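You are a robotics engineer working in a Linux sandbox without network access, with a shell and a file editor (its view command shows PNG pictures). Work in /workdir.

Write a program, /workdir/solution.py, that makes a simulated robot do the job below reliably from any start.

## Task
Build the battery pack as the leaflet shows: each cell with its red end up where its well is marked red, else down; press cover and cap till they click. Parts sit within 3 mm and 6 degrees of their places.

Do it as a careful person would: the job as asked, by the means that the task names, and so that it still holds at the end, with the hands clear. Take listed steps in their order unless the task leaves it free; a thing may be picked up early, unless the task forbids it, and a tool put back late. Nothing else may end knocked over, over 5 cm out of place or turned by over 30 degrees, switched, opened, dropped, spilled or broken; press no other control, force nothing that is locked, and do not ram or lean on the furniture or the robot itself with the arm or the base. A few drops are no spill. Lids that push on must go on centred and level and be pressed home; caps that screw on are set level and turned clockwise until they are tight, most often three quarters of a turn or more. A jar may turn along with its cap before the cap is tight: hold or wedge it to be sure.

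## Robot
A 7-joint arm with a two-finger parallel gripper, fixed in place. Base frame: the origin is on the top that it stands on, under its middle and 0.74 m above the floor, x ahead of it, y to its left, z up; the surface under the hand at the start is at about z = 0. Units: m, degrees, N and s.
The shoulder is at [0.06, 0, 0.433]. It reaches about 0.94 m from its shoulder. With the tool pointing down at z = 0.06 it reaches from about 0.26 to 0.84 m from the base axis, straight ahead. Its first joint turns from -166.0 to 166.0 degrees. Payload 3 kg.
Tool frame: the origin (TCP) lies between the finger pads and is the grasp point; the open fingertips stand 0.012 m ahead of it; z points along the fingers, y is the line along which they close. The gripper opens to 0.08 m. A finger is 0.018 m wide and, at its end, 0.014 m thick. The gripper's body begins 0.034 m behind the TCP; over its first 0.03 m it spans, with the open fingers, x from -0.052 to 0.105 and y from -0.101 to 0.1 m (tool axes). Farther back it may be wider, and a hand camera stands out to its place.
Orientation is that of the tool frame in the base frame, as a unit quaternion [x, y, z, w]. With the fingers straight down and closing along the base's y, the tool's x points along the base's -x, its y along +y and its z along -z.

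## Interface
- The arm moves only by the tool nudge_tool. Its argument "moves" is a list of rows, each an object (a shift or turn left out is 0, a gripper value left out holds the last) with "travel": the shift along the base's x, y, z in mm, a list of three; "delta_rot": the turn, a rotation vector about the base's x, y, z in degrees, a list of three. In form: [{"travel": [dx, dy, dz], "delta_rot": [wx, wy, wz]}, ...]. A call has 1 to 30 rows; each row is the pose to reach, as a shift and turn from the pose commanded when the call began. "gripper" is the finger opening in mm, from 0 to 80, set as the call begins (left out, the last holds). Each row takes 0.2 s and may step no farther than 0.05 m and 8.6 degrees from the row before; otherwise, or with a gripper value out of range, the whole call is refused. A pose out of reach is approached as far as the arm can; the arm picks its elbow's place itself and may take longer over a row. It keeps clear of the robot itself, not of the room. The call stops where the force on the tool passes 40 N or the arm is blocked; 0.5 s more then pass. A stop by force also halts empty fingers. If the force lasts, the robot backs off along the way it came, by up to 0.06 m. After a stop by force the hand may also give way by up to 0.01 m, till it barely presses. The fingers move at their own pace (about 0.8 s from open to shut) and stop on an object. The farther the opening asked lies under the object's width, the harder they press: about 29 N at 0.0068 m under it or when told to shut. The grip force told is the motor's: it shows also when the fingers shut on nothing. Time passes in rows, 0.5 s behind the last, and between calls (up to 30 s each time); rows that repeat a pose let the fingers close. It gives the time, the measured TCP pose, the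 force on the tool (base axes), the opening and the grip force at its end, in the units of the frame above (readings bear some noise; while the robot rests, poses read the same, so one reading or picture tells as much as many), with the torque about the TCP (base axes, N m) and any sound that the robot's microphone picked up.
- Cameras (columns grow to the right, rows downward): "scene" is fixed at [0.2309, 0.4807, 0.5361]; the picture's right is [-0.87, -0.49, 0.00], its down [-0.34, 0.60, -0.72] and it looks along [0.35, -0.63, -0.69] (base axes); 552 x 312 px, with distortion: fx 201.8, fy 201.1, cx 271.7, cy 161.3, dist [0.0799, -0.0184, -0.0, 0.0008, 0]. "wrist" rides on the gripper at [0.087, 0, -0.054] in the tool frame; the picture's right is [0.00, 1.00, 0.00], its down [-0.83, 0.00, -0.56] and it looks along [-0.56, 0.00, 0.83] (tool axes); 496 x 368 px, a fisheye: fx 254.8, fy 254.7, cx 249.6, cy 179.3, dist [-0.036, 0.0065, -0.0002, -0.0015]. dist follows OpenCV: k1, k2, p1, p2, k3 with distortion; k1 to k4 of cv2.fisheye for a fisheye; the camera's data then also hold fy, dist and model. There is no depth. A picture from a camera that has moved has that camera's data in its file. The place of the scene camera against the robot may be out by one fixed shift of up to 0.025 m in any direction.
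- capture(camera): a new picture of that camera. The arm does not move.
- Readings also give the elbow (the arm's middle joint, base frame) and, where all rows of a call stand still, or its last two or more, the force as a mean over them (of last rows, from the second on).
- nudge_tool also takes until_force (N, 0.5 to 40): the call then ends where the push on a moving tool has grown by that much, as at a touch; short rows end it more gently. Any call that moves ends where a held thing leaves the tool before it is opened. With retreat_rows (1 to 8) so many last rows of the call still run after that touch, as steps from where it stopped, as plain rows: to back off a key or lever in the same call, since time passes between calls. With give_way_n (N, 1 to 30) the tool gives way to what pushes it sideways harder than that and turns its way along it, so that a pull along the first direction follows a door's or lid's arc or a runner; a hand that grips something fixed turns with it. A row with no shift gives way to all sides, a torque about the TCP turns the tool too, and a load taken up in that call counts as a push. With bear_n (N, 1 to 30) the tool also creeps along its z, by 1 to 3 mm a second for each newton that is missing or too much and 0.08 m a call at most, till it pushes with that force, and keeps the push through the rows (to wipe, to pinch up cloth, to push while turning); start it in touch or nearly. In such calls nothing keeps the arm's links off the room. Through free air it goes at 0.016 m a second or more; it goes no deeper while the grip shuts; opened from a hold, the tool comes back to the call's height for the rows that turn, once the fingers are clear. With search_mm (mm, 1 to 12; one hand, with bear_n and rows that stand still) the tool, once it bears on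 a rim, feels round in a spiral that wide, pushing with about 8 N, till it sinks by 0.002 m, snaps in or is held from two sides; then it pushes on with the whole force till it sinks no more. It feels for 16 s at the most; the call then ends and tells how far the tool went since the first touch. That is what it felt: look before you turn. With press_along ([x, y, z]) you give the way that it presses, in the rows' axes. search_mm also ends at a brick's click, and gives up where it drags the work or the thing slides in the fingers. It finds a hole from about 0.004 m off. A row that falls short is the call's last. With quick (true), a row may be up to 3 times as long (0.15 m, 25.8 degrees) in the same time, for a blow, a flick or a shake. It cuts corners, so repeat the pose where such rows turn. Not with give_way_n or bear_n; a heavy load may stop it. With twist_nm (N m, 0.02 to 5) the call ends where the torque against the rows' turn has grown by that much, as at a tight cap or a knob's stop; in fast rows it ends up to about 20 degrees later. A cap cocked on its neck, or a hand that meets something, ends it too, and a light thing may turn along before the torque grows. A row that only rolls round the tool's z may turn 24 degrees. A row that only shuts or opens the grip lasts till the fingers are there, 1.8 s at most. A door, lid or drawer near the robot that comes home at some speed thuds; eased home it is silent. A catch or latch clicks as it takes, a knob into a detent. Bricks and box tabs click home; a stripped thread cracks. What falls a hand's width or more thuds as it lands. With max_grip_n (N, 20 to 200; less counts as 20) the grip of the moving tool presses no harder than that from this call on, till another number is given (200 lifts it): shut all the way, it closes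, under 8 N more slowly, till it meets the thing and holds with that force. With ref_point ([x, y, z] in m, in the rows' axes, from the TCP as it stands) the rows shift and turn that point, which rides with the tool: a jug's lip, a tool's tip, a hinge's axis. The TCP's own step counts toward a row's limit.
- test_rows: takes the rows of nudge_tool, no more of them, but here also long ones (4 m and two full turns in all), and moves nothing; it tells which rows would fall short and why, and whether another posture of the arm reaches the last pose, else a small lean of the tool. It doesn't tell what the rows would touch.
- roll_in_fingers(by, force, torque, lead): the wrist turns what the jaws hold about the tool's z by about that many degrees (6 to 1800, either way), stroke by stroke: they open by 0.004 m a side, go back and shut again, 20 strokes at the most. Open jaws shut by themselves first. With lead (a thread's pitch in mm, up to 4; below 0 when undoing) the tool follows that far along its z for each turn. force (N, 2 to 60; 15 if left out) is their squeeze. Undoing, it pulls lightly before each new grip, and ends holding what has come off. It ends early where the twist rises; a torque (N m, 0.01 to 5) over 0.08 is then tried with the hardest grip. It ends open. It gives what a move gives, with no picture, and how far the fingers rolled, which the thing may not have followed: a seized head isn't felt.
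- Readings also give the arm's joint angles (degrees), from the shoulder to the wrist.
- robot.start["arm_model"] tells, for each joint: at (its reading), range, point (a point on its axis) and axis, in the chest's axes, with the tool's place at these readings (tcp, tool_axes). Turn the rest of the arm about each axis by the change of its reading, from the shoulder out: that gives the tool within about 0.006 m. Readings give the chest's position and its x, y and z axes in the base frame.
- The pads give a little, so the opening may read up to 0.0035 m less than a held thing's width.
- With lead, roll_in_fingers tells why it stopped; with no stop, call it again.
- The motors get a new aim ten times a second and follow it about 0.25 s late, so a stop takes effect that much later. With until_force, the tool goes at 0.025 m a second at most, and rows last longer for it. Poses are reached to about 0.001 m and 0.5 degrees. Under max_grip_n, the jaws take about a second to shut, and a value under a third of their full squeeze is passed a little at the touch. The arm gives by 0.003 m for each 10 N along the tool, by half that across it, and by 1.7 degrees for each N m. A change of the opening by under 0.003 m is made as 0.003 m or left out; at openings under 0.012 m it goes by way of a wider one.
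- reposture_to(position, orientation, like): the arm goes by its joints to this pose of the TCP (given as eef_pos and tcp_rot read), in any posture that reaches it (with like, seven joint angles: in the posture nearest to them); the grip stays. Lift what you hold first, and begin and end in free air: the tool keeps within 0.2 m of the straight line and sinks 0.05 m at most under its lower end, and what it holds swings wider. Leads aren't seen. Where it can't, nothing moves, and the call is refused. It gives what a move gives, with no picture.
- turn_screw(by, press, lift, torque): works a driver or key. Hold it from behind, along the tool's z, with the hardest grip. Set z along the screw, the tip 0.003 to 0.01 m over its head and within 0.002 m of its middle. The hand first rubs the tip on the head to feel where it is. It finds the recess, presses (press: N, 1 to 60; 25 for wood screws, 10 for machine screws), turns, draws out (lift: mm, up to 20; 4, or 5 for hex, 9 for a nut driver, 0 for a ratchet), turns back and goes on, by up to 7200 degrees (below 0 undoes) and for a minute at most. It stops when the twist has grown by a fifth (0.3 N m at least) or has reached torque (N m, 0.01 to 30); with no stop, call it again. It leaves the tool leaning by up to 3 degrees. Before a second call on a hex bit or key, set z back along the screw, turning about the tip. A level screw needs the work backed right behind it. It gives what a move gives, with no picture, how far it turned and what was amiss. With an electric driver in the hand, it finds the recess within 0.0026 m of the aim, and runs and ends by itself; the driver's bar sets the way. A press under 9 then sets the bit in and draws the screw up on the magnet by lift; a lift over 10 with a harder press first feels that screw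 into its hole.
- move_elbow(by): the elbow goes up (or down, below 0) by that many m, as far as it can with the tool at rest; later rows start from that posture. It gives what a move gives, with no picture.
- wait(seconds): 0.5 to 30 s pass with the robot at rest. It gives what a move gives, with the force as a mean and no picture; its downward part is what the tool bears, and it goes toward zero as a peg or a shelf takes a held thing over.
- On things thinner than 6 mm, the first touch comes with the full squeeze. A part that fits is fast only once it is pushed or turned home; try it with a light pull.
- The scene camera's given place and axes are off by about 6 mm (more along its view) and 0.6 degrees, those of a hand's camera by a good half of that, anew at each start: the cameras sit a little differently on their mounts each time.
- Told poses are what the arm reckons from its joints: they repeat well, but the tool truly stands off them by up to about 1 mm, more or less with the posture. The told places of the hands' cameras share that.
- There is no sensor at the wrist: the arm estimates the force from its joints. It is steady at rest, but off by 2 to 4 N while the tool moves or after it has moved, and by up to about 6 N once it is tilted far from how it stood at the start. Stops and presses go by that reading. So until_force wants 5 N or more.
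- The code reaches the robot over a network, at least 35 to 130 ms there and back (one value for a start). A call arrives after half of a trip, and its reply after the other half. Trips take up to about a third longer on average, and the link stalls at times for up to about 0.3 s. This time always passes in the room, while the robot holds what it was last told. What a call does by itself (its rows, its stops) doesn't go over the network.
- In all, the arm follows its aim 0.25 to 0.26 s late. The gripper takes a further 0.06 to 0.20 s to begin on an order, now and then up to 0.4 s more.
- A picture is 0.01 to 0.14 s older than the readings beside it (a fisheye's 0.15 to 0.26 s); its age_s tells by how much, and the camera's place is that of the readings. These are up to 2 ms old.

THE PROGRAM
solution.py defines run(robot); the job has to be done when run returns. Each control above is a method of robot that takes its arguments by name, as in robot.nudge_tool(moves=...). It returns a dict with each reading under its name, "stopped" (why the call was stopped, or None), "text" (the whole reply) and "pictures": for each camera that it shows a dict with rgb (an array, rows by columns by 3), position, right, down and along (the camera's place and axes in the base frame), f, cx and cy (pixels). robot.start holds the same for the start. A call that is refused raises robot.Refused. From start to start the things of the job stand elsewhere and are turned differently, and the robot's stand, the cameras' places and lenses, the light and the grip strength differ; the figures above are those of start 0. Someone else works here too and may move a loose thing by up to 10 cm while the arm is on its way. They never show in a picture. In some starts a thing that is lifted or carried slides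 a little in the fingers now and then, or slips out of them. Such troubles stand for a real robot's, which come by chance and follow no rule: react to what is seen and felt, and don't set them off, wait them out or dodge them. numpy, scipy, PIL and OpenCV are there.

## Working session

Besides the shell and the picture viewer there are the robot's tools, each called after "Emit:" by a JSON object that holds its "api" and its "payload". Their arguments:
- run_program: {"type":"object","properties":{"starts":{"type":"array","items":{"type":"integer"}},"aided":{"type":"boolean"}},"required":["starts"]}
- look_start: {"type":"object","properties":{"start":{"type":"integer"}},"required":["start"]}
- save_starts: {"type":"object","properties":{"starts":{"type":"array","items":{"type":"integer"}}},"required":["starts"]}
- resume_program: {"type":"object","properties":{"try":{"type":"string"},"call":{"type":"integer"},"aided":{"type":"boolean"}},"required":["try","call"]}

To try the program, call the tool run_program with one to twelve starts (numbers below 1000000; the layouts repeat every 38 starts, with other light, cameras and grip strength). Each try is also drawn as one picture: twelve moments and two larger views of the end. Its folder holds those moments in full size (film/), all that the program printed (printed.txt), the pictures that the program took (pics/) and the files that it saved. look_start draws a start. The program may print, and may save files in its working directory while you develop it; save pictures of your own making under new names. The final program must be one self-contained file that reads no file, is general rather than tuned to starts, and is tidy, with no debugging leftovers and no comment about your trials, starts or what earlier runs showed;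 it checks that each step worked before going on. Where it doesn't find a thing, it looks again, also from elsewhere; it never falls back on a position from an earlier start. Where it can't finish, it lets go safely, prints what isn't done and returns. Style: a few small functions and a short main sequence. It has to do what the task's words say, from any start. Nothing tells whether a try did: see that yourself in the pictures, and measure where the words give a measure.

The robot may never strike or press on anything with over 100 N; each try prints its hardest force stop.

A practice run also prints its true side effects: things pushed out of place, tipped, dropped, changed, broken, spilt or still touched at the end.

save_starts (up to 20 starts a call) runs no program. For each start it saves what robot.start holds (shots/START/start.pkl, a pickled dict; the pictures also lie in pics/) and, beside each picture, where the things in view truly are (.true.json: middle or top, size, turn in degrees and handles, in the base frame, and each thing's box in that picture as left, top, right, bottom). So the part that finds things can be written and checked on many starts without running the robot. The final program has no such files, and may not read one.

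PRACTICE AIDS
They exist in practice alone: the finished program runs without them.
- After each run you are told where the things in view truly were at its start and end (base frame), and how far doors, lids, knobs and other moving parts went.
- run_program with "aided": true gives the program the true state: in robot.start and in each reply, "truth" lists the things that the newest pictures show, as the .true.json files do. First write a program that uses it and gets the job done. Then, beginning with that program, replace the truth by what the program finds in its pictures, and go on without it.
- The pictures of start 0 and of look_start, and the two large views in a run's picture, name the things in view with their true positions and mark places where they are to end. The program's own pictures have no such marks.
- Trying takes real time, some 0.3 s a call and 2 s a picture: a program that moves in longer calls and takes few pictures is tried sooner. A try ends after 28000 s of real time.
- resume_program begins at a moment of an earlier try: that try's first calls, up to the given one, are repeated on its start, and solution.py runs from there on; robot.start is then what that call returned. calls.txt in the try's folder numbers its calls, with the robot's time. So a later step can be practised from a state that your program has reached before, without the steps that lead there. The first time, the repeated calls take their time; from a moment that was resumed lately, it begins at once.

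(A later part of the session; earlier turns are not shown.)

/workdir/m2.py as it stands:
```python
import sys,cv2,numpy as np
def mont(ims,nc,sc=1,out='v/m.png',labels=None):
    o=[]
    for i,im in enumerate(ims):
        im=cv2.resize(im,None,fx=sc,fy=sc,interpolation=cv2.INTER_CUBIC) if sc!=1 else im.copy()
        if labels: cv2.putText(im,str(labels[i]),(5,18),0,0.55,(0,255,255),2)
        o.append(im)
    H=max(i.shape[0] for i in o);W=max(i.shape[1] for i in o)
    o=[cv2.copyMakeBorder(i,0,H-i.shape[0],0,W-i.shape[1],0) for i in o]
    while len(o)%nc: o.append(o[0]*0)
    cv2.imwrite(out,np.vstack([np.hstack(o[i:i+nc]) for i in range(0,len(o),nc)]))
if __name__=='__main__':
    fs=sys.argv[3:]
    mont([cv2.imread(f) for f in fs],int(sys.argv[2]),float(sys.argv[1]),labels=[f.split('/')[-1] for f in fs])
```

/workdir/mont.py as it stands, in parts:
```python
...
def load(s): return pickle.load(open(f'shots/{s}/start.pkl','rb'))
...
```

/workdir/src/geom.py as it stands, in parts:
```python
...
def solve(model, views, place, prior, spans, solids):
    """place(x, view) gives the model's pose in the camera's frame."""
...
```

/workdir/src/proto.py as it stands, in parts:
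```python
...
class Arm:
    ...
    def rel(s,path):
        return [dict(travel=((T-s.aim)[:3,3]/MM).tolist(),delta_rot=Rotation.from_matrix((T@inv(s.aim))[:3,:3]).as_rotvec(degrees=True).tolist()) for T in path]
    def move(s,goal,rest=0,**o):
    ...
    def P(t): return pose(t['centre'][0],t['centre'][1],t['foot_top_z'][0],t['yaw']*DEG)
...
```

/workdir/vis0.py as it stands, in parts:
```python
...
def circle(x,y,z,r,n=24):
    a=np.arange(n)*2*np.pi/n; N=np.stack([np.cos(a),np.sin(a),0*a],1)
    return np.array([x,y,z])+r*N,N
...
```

View /workdir/v/m.png

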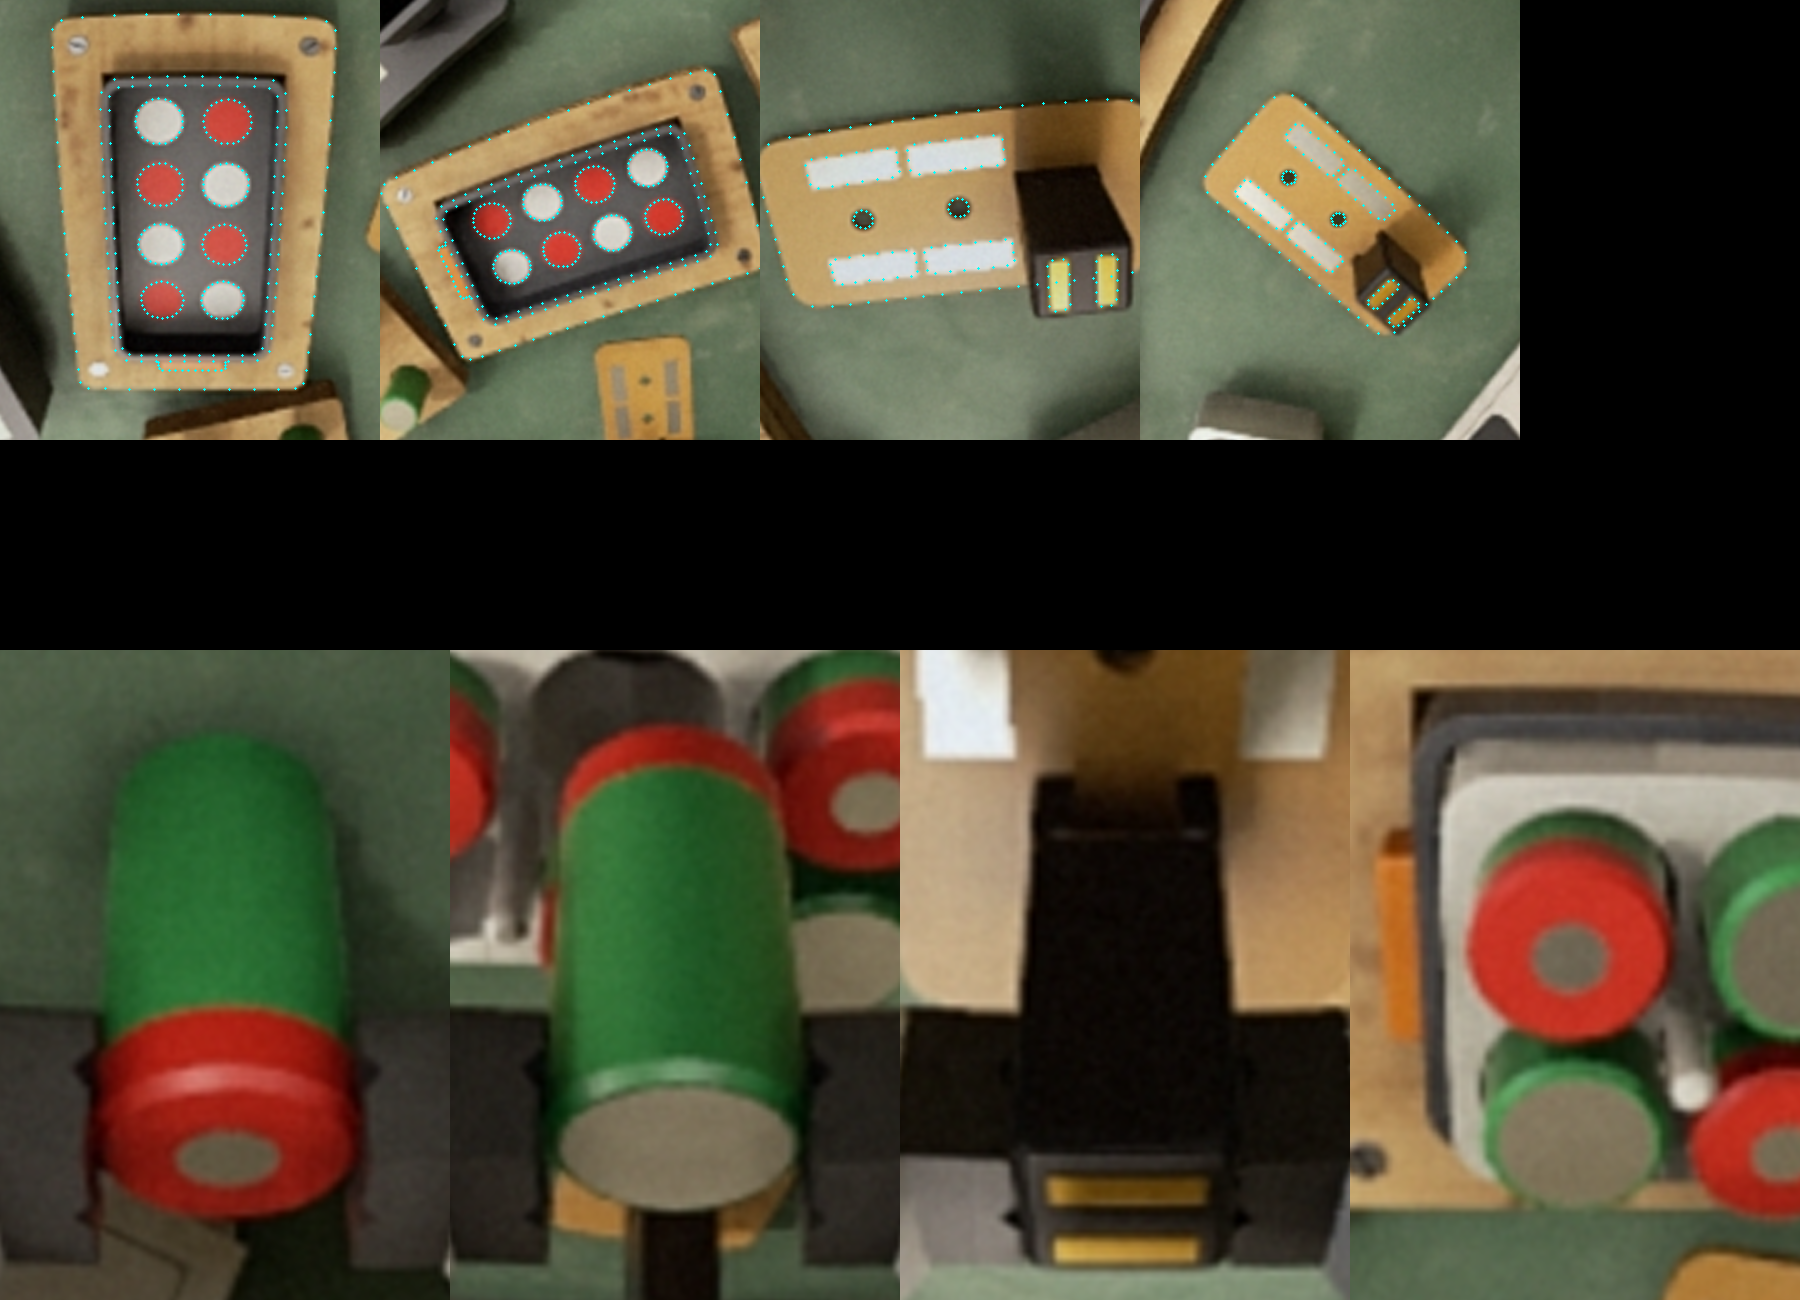

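```bash
cd /workdir; cat > src/a_geom.py <<'E'
import itertools
from dataclasses import dataclass

import cv2
import numpy as np
from scipy.ndimage import gaussian_filter1d, maximum_filter
from scipy.spatial.transform import Rotation

MM = 0.001
DEG = np.pi / 180
inv = np.linalg.inv
norm = np.linalg.norm


# ---------------------------------------------------------------- geometry

def pose(x=0.0, y=0.0, z=0.0, yaw=0.0, pitch=0.0, roll=0.0):
    T = np.eye(4)
    T[:3, :3] = Rotation.from_euler("ZYX", [yaw, pitch, roll]).as_matrix()
    T[:3, 3] = x, y, z
    return T


def numbers(T):
    """The arguments of pose() that give T."""
    return np.r_[T[:3, 3], Rotation.from_matrix(T[:3, :3]).as_euler("ZYX")]


def apply(T, points):
    return points @ T[:3, :3].T + T[:3, 3]


def raised(T, height):
    return pose(z=height) @ T


def apart(A, B):
    """The level distance between two poses."""
    return norm(A[:2, 3] - B[:2, 3])


def wrap(angle):
    return (angle + np.pi) % (2 * np.pi) - np.pi


def box(x, y, z):
    """A solid, from its spans in mm: the pose of its middle and its half sizes."""
    spans = np.array([x, y, z]) * MM
    return pose(*spans.mean(1)), abs(spans[:, 1] - spans[:, 0]) / 2


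def moved(T, solids):
    return [(T @ middle, half) for middle, half in solids]


def hidden(points, eye, solids):
    """Which points lie behind a solid, seen from the eye."""
    behind = np.zeros(len(points), bool)
    for middle, half in solids:
        a, b = apply(inv(middle), eye), apply(inv(middle), points)
        t = (np.array([-half, half])[:, None] - a) / (b - a + 1e-12)
        enter, leave = t.min(0).max(1), t.max(0).min(1)
        behind |= (enter < leave) & (enter < 0.99) & (leave > 0)
    return behind


def gap(points, solids):
    """The least distance from the points to the solids; below zero inside one."""
    least = 1.0
    for middle, half in solids:
        d = abs(apply(inv(middle), points)) - half
        least = min(least, (norm(np.maximum(d, 0), axis=1) + np.minimum(d.max(1), 0)).min())
    return least


def lattice(solids, step=0.01):
    """Points that fill the solids."""
    return np.concatenate([
        apply(middle, np.array(list(itertools.product(*[np.linspace(-h, h, int(2 * h / step) + 2) for h in half]))))
        for middle, half in solids])


E
cat > src/b_parts.py <<'E'
# ---------------------------------------------------------------- the parts

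# A tint is a mix of red, green and blue that is higher inside an outline than outside it.
BRIGHT = np.full(3, 1 / 3)
RED = np.array([1, -1, 0])
ORANGE = np.array([1, -0.5, -0.3])
WARM = np.array([1, 0, -1])
NOT_GREEN = np.array([0.6, -1, 0.5])


def loop(x, y, z, length, width, radius, tint):
    """Edge points round a level, rounded rectangle (mm); each has a place, a normal, a tangent and a tint."""
    angle = (np.arange(65) + 0.5) * np.pi / 32
    ring = np.c_[np.cos(angle), np.sin(angle)]
    line = np.sign(ring) * [length / 2 - radius, width / 2 - radius] + radius * ring
    arc = np.r_[0, np.cumsum(norm(np.diff(line, axis=0), axis=1))]
    at = np.linspace(0, arc[-1], int(2.5 * arc[-1] ** 0.6), endpoint=False)
    xy, out = (np.c_[np.interp(at, arc, v[:, 0]), np.interp(at, arc, v[:, 1]), 0 * at] for v in (line, ring))
    return np.stack([(xy + [x, y, z]) * MM, out, np.cross([0, 0, 1], out), 0 * out + tint], 1)


def disc(x, y, z, radius, tint):
    return loop(x, y, z, 2 * radius, 2 * radius, radius, tint)


@dataclass(eq=False)
class Part:
    """A part in its own frame: the origin is under its middle, x points to the latch end."""
    name: str
    marks: list         # flat outlines: holes, labels, contacts
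    prisms: list        # the outline of a top, and the heights (mm) at which its wall ends or changes colour
    solids: list
    turns: int          # in how many turns it looks the same; 0 if round
    grip: tuple = ()    # where the TCP takes it: x, z, and the width there (mm)
    entry: float = 0    # how far above its seat it first meets the pack (m)

    def outline(self, eye):
        """The marks, and the silhouette as seen from the eye, which has no tint."""
        edges = list(self.marks)
        for top, feet in self.prisms:
            top = top * [[1], [1], [1], [0]]
            facing = ((eye - top[:, 0]) * top[:, 1]).sum(1) > 0
            edges.append(top[~facing])
            for foot in feet:
                edges.append(top[facing])
                edges[-1][:, 0, 2] = foot * MM
            for corner in top[facing != np.roll(facing, 1)]:
                heights = np.arange(feet[-1] * MM + 0.003, corner[0, 2] - 0.002, 0.003)
                edges.append(np.tile(corner, (len(heights), 1, 1)))
                edges[-1][:, 0, 2], edges[-1][:, 2] = heights, [0, 0, 1]
        return np.concatenate(edges)


WELLS = [(x, y) for x in (-39, -13, 13, 39) for y in (-13, 13)]
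FLOOR, RIM, CELL_HEIGHT = 14.3 * MM, 32 * MM, 43 * MM

CASE = Part("case",
            [disc(x, y, FLOOR / MM, 9, np.array([1, -0.3, 0])) for x, y in WELLS] + [loop(0, 0, 20, 163.4, 103.3, 6, RED)],
            [(loop(0, 0, RIM / MM, 118, 66, 8.5, -WARM), [20])],
            [box((-82, 82), (-52, 52), (0, 13))], 2)
SPACER = Part("spacer",
              [disc(x, y, 30.2, 11.65, -BRIGHT) for x, y in WELLS],
              [(loop(0, 0, 30.2, 109.7, 57.7, 7.4, BRIGHT), [0])],
              [box((-53, 53), (-27, 27), (1, 29))] + [box((x - 2.5, x + 2.5), (-2.5, 2.5), (29, 51)) for x in (-26, 0, 26)],
              2, (0, 32, 58), RIM - FLOOR)
RED_CELL = Part("red-up cell",
                [disc(0, 0, 43, 4.2, -RED)], [(disc(0, 0, 42.2, 11, RED), [36, 0.8])],
                [box((-8, 8), (-8, 8), (1, 42))], 0, (0, 43, 22), 30 * MM)
WHITE_CELL = Part("white-up cell",
                  [disc(0, 0, 43, 9.6, NOT_GREEN)], [(disc(0, 0, 42.2, 11, np.zeros(3)), [7, 0.8])],
                  RED_CELL.solids, 0, (0, 43, 22), 30 * MM)
BOARD = Part("link board",
             [disc(x, 0, 2.4, 2.7, -ORANGE) for x in (-26, 0)]
             + [loop(x, y, 2.4, 24.2, 8.2, 0.3, -WARM) for x in (-26, 1) for y in (-15, 15)]
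             + [loop(x, 0, 46.2, 4.2, 12.2, 0.3, WARM) for x in (21, 31)],
             [(loop(0, 0, 2.4, 104.2, 52.2, 8.6, RED), [0])],
             [box((-50, 50), (-24, 24), (0.5, 1.5)), box((15, 37), (-9.5, 9.5), (2, 45))], 1, (26, 42, 18), 8 * MM)
COVER = Part("cover",
             [loop(-25.2, 0, 38.7, 50.3, 40.3, 0.3, BRIGHT), loop(26, 0, 71.8, 25.8, 21.8, 0.3, -BRIGHT)],
             [(loop(0, 0, 38.7, 118, 66, 8.6, NOT_GREEN), [0]), (loop(26, 0, 71.8, 33.8, 29.7, 5.7, BRIGHT), [38.7])],
             [box((-56, 56), (-30, 30), (1, 38)), box((10.5, 41.5), (-13, 13), (38, 71))], 1, (26, 68, 30), 72 * MM)
CAP = Part("cap", [], [(loop(0, 0, 14.8, 41, 37, 8.1, ORANGE), [0])],
           [box((-18, 18), (-16, 16), (1, 14))], 2, (0, 15, 37), 12 * MM)


E
cat > src/c_vision.py <<'E'
# ---------------------------------------------------------------- seeing

class View:
    """A picture of the hand's camera, with the tool's pose and the camera's mount."""

    def __init__(self, picture, tool, mount, opening):
        self.lens, self.tool, self.camera = picture, tool, tool @ mount
        self.rgb = cv2.GaussianBlur(picture["rgb"].astype(np.float32), (0, 0), 0.6)
        self.fingers = moved(tool, fingers(opening))

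    def pixels(self, points):
        """Projects points of the camera's frame through the fisheye."""
        r = np.hypot(points[..., 0], points[..., 1]) + 1e-12
        angle = np.arctan2(r, points[..., 2])
        scale = angle * np.polyval([*self.lens["dist"][3::-1], 1], angle ** 2) / r
        lens = self.lens
        return points[..., :2] * scale[..., None] * [lens["f"], lens["fy"]] + [lens["cx"], lens["cy"]]

    def sample(self, uv):
        return cv2.remap(self.rgb, uv.astype(np.float32), None, cv2.INTER_CUBIC, borderMode=cv2.BORDER_REPLICATE)

    def shows(self, points, solids=()):
        """Which points are inside the picture and not covered by the hand or the solids."""
        uv, (h, w) = self.pixels(apply(inv(self.camera), points)), self.rgb.shape[:2]
        framed = (uv[:, 1] > 4) & (uv[:, 1] < 0.86 * h) & (norm(uv - [w / 2, h / 2], axis=1) < 0.48 * w)
        return framed & ~hidden(points, self.camera[:3, 3], self.fingers + list(solids))

    def colours(self, points):
        """The colours at a grid of points."""
        return self.sample(self.pixels(apply(inv(self.camera), points)))

    def edges(self, outline, T, span):
        """Seeks each point's edge within span pixels (T: the part in the camera's frame).

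        Gives where it lies, the way across it, and how much it is to be trusted."""
        point, out, along, tint = outline.transpose(1, 0, 2)
        uv, outer, ahead = (self.pixels(apply(T, point + 1e-4 * way)) for way in (0, out, along))
        across = (ahead - uv) @ [[0, -1], [1, 0]]
        across *= np.where(((outer - uv) * across).sum(1) < 0, -1, 1)[:, None] / (norm(across, axis=1)[:, None] + 1e-12)
        steps = np.arange(-span - 2, span + 2.01, 0.25)
        rise = 4 * gaussian_filter1d(self.sample(uv[:, None] + steps[:, None] * across[:, None]), 2, 1, 1)[:, 7:-7]
        fall = np.where(tint.any(1)[:, None], -(rise * tint[:, None]).sum(2), 0.6 * norm(rise, axis=2))
        peaks = fall[:, 1:-1] * (fall[:, 1:-1] >= np.maximum(fall[:, :-2], fall[:, 2:]))
        best = (peaks * np.exp(-0.7 * (steps[8:-8] / span) ** 2)).argmax(1)
        a, b, c = (fall[np.arange(len(uv)), best + k] for k in range(3))
        shift = steps[best + 8] + 0.125 * np.clip((a - c) / (a - 2 * b + c - 1e-9), -1, 1)
        return uv + shift[:, None] * across, across, np.clip((peaks[np.arange(len(uv)), best] - 2) / 3, 0, 1)


def adjust(part, views, place, leeway, spans, others=()):
    """Fits numbers x, each within about its leeway of zero, so that the part's edges meet those in the views.

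    place(x, view) is the part's pose in the camera's frame. Gives x and the share of edges that were met."""
    stiffness = (np.array(leeway) + 1e-9) ** -2.0
    x = np.zeros(len(leeway))
    for span in spans:
        errors, slopes, trust = [], [], []
        for view in views:
            T, *nudged = (place(x + 1e-5 * e, view) for e in np.eye(len(x) + 1, len(x), -1))
            outline = part.outline(inv(T)[:3, 3])
            at = view.camera @ T
            outline = outline[view.shows(apply(at, outline[:, 0]), moved(at, part.solids) + list(others))]
            if len(outline):
                goal, across, weight = view.edges(outline, T, span)
                off = np.array([((view.pixels(apply(A, outline[:, 0])) - goal) * across).sum(1) for A in [T] + nudged])
                errors.append(off[0]), slopes.append((off[1:] - off[0]).T / 1e-5), trust.append(weight)
        if not errors:
            return x, 0.0
        e, J, trust = np.concatenate(errors), np.concatenate(slopes), np.concatenate(trust)
        step = np.zeros(len(x))
        for scale in np.geomspace(span, max(0.6, span / 4), 8):
            w = trust / (1 + ((e + J @ step) / scale) ** 2) ** 2
            step = -np.linalg.solve(J.T * w @ J + np.diag(stiffness), J.T * w @ e + stiffness * x)
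        x = x + step
    return x, trust[abs(e + J @ step) < 0.7].sum() / max(len(e), 30)


LEVEL = np.array([0.02, 0.02, 0, 0.2, 0, 0])
UPRIGHT = np.array([0.02, 0.02, 0.01, 0.2, 0, 0])
FREE = np.array([0.02, 0.02, 0.01, 0.2, 0.2, 0.2])


def fit(part, T, views, leeway=LEVEL, spans=(6, 4, 3, 2, 2), others=()):
    """Refines a part's pose. Gives the pose and how well it matches, from 0 to 1."""
    leeway = leeway * [1, 1, 1, part.turns > 0, 1, 1]
    x, match = adjust(part, views, lambda x, view: inv(view.camera) @ T @ pose(*x), leeway, spans, others)
    return T @ pose(*x), match


PITCH = 2 * MM


def plan_view(view, grid):
    """A view laid flat on a grid of points: its log colours, and how much each point counts."""
    points = grid.reshape(-1, 3)
    to_eye = view.camera[:3, 3] - points
    weight = view.shows(points) * to_eye[:, 2] / norm(to_eye, axis=1) ** 3
    return np.log(np.maximum(view.colours(grid), 0) + 10), weight.reshape(grid.shape[:2]).astype(np.float32)


def level_grid(centre, reach):
    line = np.arange(-reach, reach + PITCH / 2, PITCH)
    x, y = np.meshgrid(line, line)
    return np.stack([x, y, 0 * x], -1) + centre


def scan(part, views, centre, reach, count):
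    """The likeliest poses of a part that stands at the height of centre, within reach of it."""
    grid = level_grid(centre, reach)
    edges = np.concatenate(part.marks + [top for top, _ in part.prisms if top[0, 3].any()])
    layers = []
    for z in np.unique(edges[:, 0, 2]):
        flats = [plan_view(view, grid + [0, 0, z]) for view in views]
        total = sum(weight for _, weight in flats) + 1
        for tint in np.unique(edges[edges[:, 0, 2] == z, 3], axis=0):
            slope = 0
            for colours, weight in flats:
                g = np.stack([cv2.Sobel(colours @ tint.astype(np.float32), -1, *d) / 8 for d in ((1, 0), (0, 1))])
                slope = slope + weight * g / np.sqrt((g ** 2).sum(0) + 0.07 ** 2)
            layers.append((edges[(edges[:, 0, 2] == z) & (edges[:, 3] == tint).all(1)], slope / total))
    yaws = np.arange(0, 360 / part.turns, 4) * DEG if part.turns else np.zeros(1)
    score = np.zeros((len(yaws),) + grid.shape[:2], np.float32)
    margin, size = 60, len(grid)
    for layer, slope in layers:
        slope = np.pad(slope, ((0, 0), (margin, margin), (margin, margin)))
        for sheet, yaw in zip(score, yaws):
            shifts = np.rint(apply(pose(yaw=yaw), layer[:, 0])[:, :2] / PITCH).astype(int) + margin
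            for (u, v), (nx, ny, _) in zip(shifts, apply(pose(yaw=yaw), layer[:, 1]).tolist()):
                sheet -= nx * slope[0, v:v + size, u:u + size] + ny * slope[1, v:v + size, u:u + size]
    top = score.max(0) / len(edges)
    rows, cols = np.nonzero(top == maximum_filter(top, 11))
    order = np.argsort(-top[rows, cols])[:count]
    return [(pose(*grid[r, c], yaws[score[:, r, c].argmax()]), top[r, c]) for r, c in zip(rows[order], cols[order])]


DOWN = np.diag([-1.0, 1, -1, 1])


def fingers(opening):
    """The fingers as solids in the tool's frame."""
    half = opening / MM / 2
    return [solid for s in (-1, 1) for solid in (box((-9.5, 9.5), (s * half, s * (half + 15)), (-12, 12.5)),
                                                 box((-11, 11), (s * (half + 4), s * (half + 28)), (-40, -12)))]


E
cat > dv.py <<'E'
import sys,pickle,time
for f in ('a_geom','b_parts','c_vision'): exec(open(f'/workdir/src/{f}.py').read())
from m2 import mont
def fmt(T,k=1): n=numbers(T); return np.r_[n[:3]/MM,n[3:]/DEG].round(k).tolist()
NOM=np.eye(4); NOM[:3,:3]=Rotation.from_matrix(np.array([[0,1,0],[-0.8264,0,-0.5631],[-0.5631,0,0.8264]]).T).as_matrix(); NOM[:3,3]=.087,0,-.054
def views(run,mount=None):
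    L=pickle.load(open(f'/workdir/runs/{run}/log.pkl','rb')); out=[]
    for tag,pic,tool,w,m,truth,t in L:
        v=View(pic,tool,m if mount is None else mount,w); v.tag=tag; v.w=w; v.truth=truth; v.t=t; out.append(v)
    return out
def startview(s):
    d=pickle.load(open(f'/workdir/shots/{s}/start.pkl','rb')); T=pose(*d['eef_pos']); T[:3,:3]=Rotation.from_quat(d['tcp_rot']).as_matrix()
    return View(d['pictures']['wrist'],T,NOM,.08)
def draw(v,items=(),sc=2,crop=None):
    im=cv2.resize(v.lens['rgb'][:,:,::-1],None,fx=sc,fy=sc,interpolation=cv2.INTER_CUBIC)
    for part,T in items:
        o=part.outline((inv(T)@v.camera)[:3,3]); P=apply(T,o[:,0]); P=P[v.shows(P,moved(T,part.solids))]
        for u in v.pixels(apply(inv(v.camera),P)): cv2.circle(im,tuple(((u+.5)*sc-.5).round().astype(int)),1,(255,255,0),-1)
    if crop: im=im[int(crop[1]*sc):int(crop[3]*sc),int(crop[0]*sc):int(crop[2]*sc)]
    return im
E
cat > t5.py <<'E'
from dv import *
V=views('006_start1',NOM)
case=pose(.4605,.2)
for tags in (('calib',),('calib','survey')):
    x,sc=adjust(CASE,[v for v in V if v.tag in tags],lambda x,v:inv(v.camera@pose(*x[:6]))@case@pose(*x[6:]),[.01]*3+[.02]*3+[.02,.02,.002,.2],(12,8,5,3,2,2))
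    print(fmt(pose(*x[:6]),2),fmt(case@pose(*x[6:]),2),sc)
M=NOM@pose(*x[:6]); pickle.dump(M,open('M1.pkl','wb')); V=views('006_start1',M)
S=[v for v in V if v.tag=='survey']
for p in (CASE,SPACER,RED_CELL,WHITE_CELL,BOARD,COVER,CAP):
    t=time.process_time(); c=scan(p,S,np.array([.46,.2,0.0025 if not p.turns else 0]),.45,7 if not p.turns else 3); print(p.name,round(time.process_time()-t,1),'s')
    for T,s in c:
        T2,m=fit(p,T,S,LEVEL if p.turns else UPRIGHT,(3,2,2)); print('   ',fmt(T)[:4],round(float(s),2),fmt(T2)[:4],round(m,2))
mont([draw(v,[],1) for v in S],4)
E
python3 t5.py
```

```text
[-0.52, 0.31, -4.78, -0.37, 0.1, 0.08] [461.09, 199.61, 1.25, 0.03, 0.0, 0.0] 0.8990066399476496
[-0.51, -0.59, -4.43, -0.22, 0.08, -0.11] [461.09, 199.52, 0.69, -0.12, 0.0, 0.0] 0.8422068536520961
case 5.7 s
    [460.0, 200.0, 0.0, 0.0] 0.78 [461.0, 199.4, 0.0, -0.1] 0.8
    [434.0, 200.0, 0.0, 0.0] 0.54 [435.0, 199.5, 0.0, -0.2] 0.6
    [486.0, 200.0, 0.0, 0.0] 0.5 [486.9, 199.4, 0.0, -0.1] 0.58
spacer 3.0 s
    [608.0, 360.0, 0.0, 16.0] 0.83 [608.5, 360.8, 0.0, 16.9] 0.92
    [634.0, 368.0, 0.0, 16.0] 0.64 [633.3, 368.4, 0.0, 17.1] 0.66
    [584.0, 352.0, 0.0, 20.0] 0.63 [583.4, 353.2, 0.0, 17.0] 0.65
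red-up cell 2.4 s
    [318.0, 370.0, 2.5, 0.0] 0.86 [318.0, 372.0, 0.9, 0.0] 0.89
    [342.0, -4.0, 2.5, 0.0] 0.81 [344.2, -6.9, -1.0, 0.0] 0.87
    [684.0, 104.0, 2.5, 0.0] 0.74 [686.0, 102.9, 0.6, 0.0] 0.77
    [738.0, 108.0, 2.5, 0.0] 0.64 [741.8, 107.1, 0.1, 0.0] 0.73
    [622.0, 266.0, 2.5, 0.0] 0.31 [624.1, 265.3, 1.6, -0.0] 0.27
    [286.0, 142.0, 2.5, 0.0] 0.31 [285.2, 142.8, 3.2, 0.0] 0.55
    [320.0, 210.0, 2.5, 0.0] 0.3 [319.8, 208.4, 4.0, 0.0] 0.25
white-up cell 1.1 s
    [318.0, 370.0, 2.5, 0.0] 0.71 [317.9, 371.9, 1.5, 0.0] 0.68
    [344.0, -4.0, 2.5, 0.0] 0.7 [343.9, -6.7, 0.2, 0.0] 0.72
    [684.0, 104.0, 2.5, 0.0] 0.62 [686.0, 102.9, 0.6, 0.0] 0.63
    [592.0, 202.0, 2.5, 0.0] 0.6 [592.8, 202.2, 5.5, -0.0] 0.52
    [338.0, 154.0, 2.5, 0.0] 0.58 [338.8, 153.0, 0.2, 0.0] 0.66
    [738.0, 108.0, 2.5, 0.0] 0.56 [742.1, 107.0, -0.1, 0.0] 0.63
    [578.0, 254.0, 2.5, 0.0] 0.55 [578.2, 254.0, 5.1, -0.0] 0.44
link board 5.3 s
    [464.0, 330.0, 0.0, 76.0] 0.68 [464.0, 331.0, 0.0, 77.8] 0.8
    [458.0, 306.0, 0.0, -104.0] 0.49 [458.5, 306.0, 0.0, -102.2] 0.6
    [452.0, 280.0, 0.0, -104.0] 0.26 [452.9, 279.6, 0.0, -102.1] 0.37
cover 4.8 s
    [516.0, 82.0, 0.0, -160.0] 0.71 [516.0, 81.3, 0.0, -161.2] 0.76
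    [468.0, 64.0, 0.0, 20.0] 0.33 [466.9, 64.6, 0.0, 18.9] 0.43
    [562.0, 98.0, 0.0, 20.0] 0.29 [563.3, 97.4, 0.0, 18.7] 0.33
cap 1.3 s
    [228.0, 320.0, 0.0, 104.0] 0.86 [227.2, 319.9, 0.0, 105.4] 0.46
    [590.0, 472.0, 0.0, 176.0] 0.58 [589.1, 477.1, 0.0, 179.6] 0.42
    [488.0, 200.0, 0.0, 96.0] 0.5 [489.8, 199.3, 0.0, 87.8] 0.25
```

View /workdir/v/m.png

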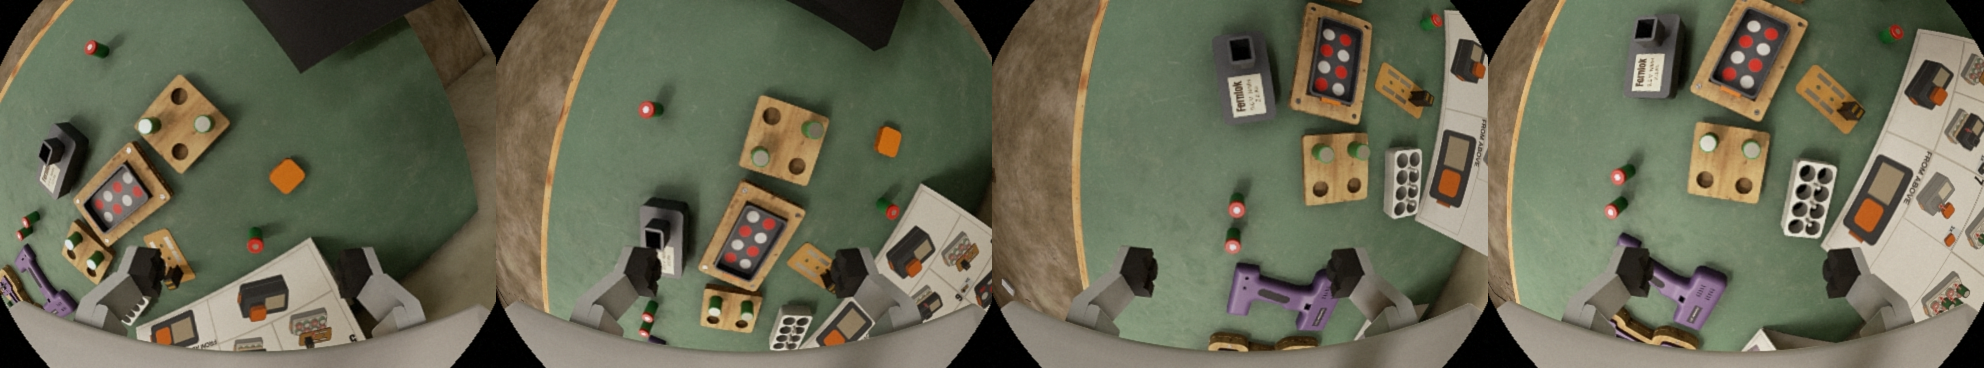

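```bash
cd /workdir; cat src/geom.py > solution.py; sed -n '1,/^FLAT/p' src/proto.py >> solution.py; cat >> solution.py <<'E'
def run(robot):
    arm=Arm(robot); rng=np.random.default_rng(0); out=[]
    def err(): return np.r_[(arm.pose-goal)[:2,3]/MM,numbers(arm.pose@inv(goal))[3:]/DEG]
    def raw(rows,**o):
        arm.state=robot.nudge_tool(moves=arm.rel(rows),**o); arm.aim=rows[-1]
    for k in range(48):
        mode=k%4
        arm.move(pose(.46+rng.uniform(-.1,.1),.15+rng.uniform(-.1,.1),.2,rng.uniform(0,1.5))@DOWN)
        goal=pose(.46+rng.uniform(-.04,.04),.2+rng.uniform(-.02,.02),.12,rng.integers(2)*np.pi/2)@DOWN
        arm.move(raised(goal,.05)); arm.move(raised(goal,.02),rest=2); e=[err()]
        if mode==0:
            raw([raised(goal,.003)]*2); e.append(err()); raw([goal],until_force=10); e.append(err())
        if mode==1:
            raw([raised(goal,.003)],until_force=10); e.append(err()); raw([goal],until_force=10); e.append(err())
        if mode==2:
            raw([pose(r*np.cos(i*np.pi/2),r*np.sin(i*np.pi/2),.02-.017*i/11)@goal for i,r in enumerate(np.linspace(.002,0,12))]); e.append(err()); raw([goal],until_force=10); e.append(err())
        if mode==3:
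            raw([raised(goal,.006)],until_force=10)
            for z in (.0045,.003,.0015):
                d=(goal-arm.pose)[:2,3]*.7; raw([pose(*(arm.aim[:2,3]+d-goal[:2,3]),z)@goal],until_force=10)
            e.append(err()); raw([raised(arm.aim,-.002)],until_force=10); e.append(err())
        raw([raised(arm.aim,-.008)],until_force=10); e.append(err())
        out.append(e)
    out=np.array(out); np.set_printoptions(precision=2,suppress=True,linewidth=200)
    for m in range(4):
        print('mode',m); print(np.hstack([out[m::4].mean(0),out[m::4].std(0)]))
    print(out[:12,:,:2].reshape(12,-1))
E
```

```text
(no output)
```

Emit:
{"api": "run_program", "payload": {"starts": [1]}}

```text
start 1: the program ran to its end; ended at 431 s after 324 calls; force stops 0; side effects: none; picture: runs/007_start1/film.png
truly, at the start (base frame, m): cell spacer middle [0.607, 0.361, 0.026], turned -163.0 degrees; battery cell middle [0.343, -0.006, 0.022], turned 38.0 degrees; battery cell middle [0.274, 0.198, 0.027], turned -171.0 degrees; battery cell middle [0.317, 0.372, 0.022], turned -133.0 degrees; battery cell middle [0.336, 0.154, 0.027], turned -171.0 degrees; battery cell middle [0.591, 0.203, 0.027], turned -164.0 degrees; battery cell middle [0.741, 0.108, 0.022], turned 110.0 degrees; battery cell middle [0.577, 0.254, 0.027], turned -164.0 degrees; battery cell middle [0.685, 0.104, 0.022], turned 133.0 degrees; link board middle [0.463, 0.331, 0.023], turned 78.0 degrees; battery cover middle [0.515, 0.082, 0.036], turned -161.0 degrees; terminal cap middle [0.227, 0.321, 0.008], turned 12.0 degrees; cell stand middle [0.305, 0.176, 0.009], turned 9.0 degrees; battery pack leaflet middle [0.46, 0.524, 0.133], turned 0.0 degrees; battery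 case middle [0.463, 0.2, 0.021], turned 0.0 degrees
truly, at the end (base frame, m): cell spacer middle [0.607, 0.361, 0.026], turned -163.0 degrees; battery cell middle [0.343, -0.006, 0.022], turned 38.0 degrees; battery cell middle [0.274, 0.198, 0.027], turned -171.0 degrees; battery cell middle [0.317, 0.372, 0.022], turned -133.0 degrees; battery cell middle [0.336, 0.154, 0.027], turned -171.0 degrees; battery cell middle [0.591, 0.203, 0.027], turned -164.0 degrees; battery cell middle [0.741, 0.108, 0.022], turned 110.0 degrees; battery cell middle [0.577, 0.254, 0.027], turned -164.0 degrees; battery cell middle [0.685, 0.104, 0.022], turned 133.0 degrees; link board middle [0.463, 0.331, 0.023], turned 78.0 degrees; battery cover middle [0.515, 0.082, 0.036], turned -161.0 degrees; terminal cap middle [0.227, 0.321, 0.008], turned 12.0 degrees; battery case middle [0.463, 0.2, 0.021], turned 0.0 degrees; cell stand middle [0.61, 0.236, 0.009], turned 16.0 degrees; cell stand middle [0.305, 0.176, 0.009], turned 9.0 degrees; battery pack leaflet middle [0.46, 0.524, 0.133], turned 0.0 degrees
mode 0
[[-0.35  0.12 -0.01 -0.03 -0.04  0.21  0.4   0.15  0.14  0.16]
 [-0.36  0.19 -0.02 -0.03 -0.04  0.34  0.31  0.17  0.14  0.16]
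 [-0.31  0.31 -0.01 -0.02 -0.06  0.29  0.26  0.14  0.14  0.17]
 [-0.29  0.42 -0.01 -0.01 -0.04  0.27  0.46  0.14  0.16  0.16]]
mode 1
[[-0.39  0.31  0.   -0.01 -0.09  0.23  0.28  0.1   0.18  0.09]
 [-0.22  0.31  0.02  0.   -0.11  0.28  0.31  0.11  0.18  0.09]
 [-0.2   0.33  0.02  0.01 -0.08  0.32  0.3   0.1   0.17  0.08]
 [-0.19  0.35  0.03 -0.02 -0.09  0.21  0.4   0.12  0.18  0.09]]
mode 2
[[-0.42  0.24  0.07 -0.   -0.1   0.32  0.35  0.15  0.15  0.14]
 [-0.27  0.48  0.07 -0.01 -0.11  0.35  0.25  0.15  0.13  0.15]
 [-0.25  0.49  0.06 -0.01 -0.11  0.29  0.28  0.14  0.13  0.15]
 [-0.21  0.42  0.08 -0.03 -0.11  0.25  0.25  0.15  0.15  0.15]]
mode 3
[[-0.35  0.16  0.11  0.02 -0.12  0.34  0.18  0.13  0.13  0.15]
 [-0.05 -0.02  0.07  0.02 -0.15  0.28  0.47  0.12  0.11  0.16]
 [-0.    0.02  0.08  0.02 -0.16  0.28  0.42  0.12  0.11  0.15]
 [-0.2  -0.1   0.08  0.02 -0.15  0.38  0.36  0.12  0.11  0.13]]
[[-0.32  0.37 -0.12 -0.13 -0.12 -0.13 -0.32 -0.23]
 [-0.61  0.17  0.09 -0.33  0.09 -0.13 -0.31  0.07]
 [-0.47 -0.13 -0.47  0.57 -0.37  0.67 -0.37  0.17]
 [-0.27 -0.27 -0.07  0.23  0.03  0.33 -0.17 -0.27]
 [-0.29 -0.09 -0.19  0.01 -0.49  0.31 -0.19  0.91]
 [-0.41  0.5  -0.61 -0.1  -0.61 -0.   -0.01 -0.2 ]
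 [-0.67  0.32 -0.17 -0.08 -0.17  0.02  0.13  0.32]
 [-0.44  0.18  0.26  0.58  0.26  0.18  0.26 -0.22]
 [-0.55 -0.46 -0.35  0.04 -0.15  0.14 -0.35  0.34]
 [-0.69  0.56  0.11  0.26 -0.09  0.56  0.01  0.56]
 [-0.25 -0.08  0.45  0.32  0.05  0.52 -0.55  0.42]
 [ 0.    0.02 -0.4  -0.18 -0.6  -0.18 -0.7   0.12]]
```

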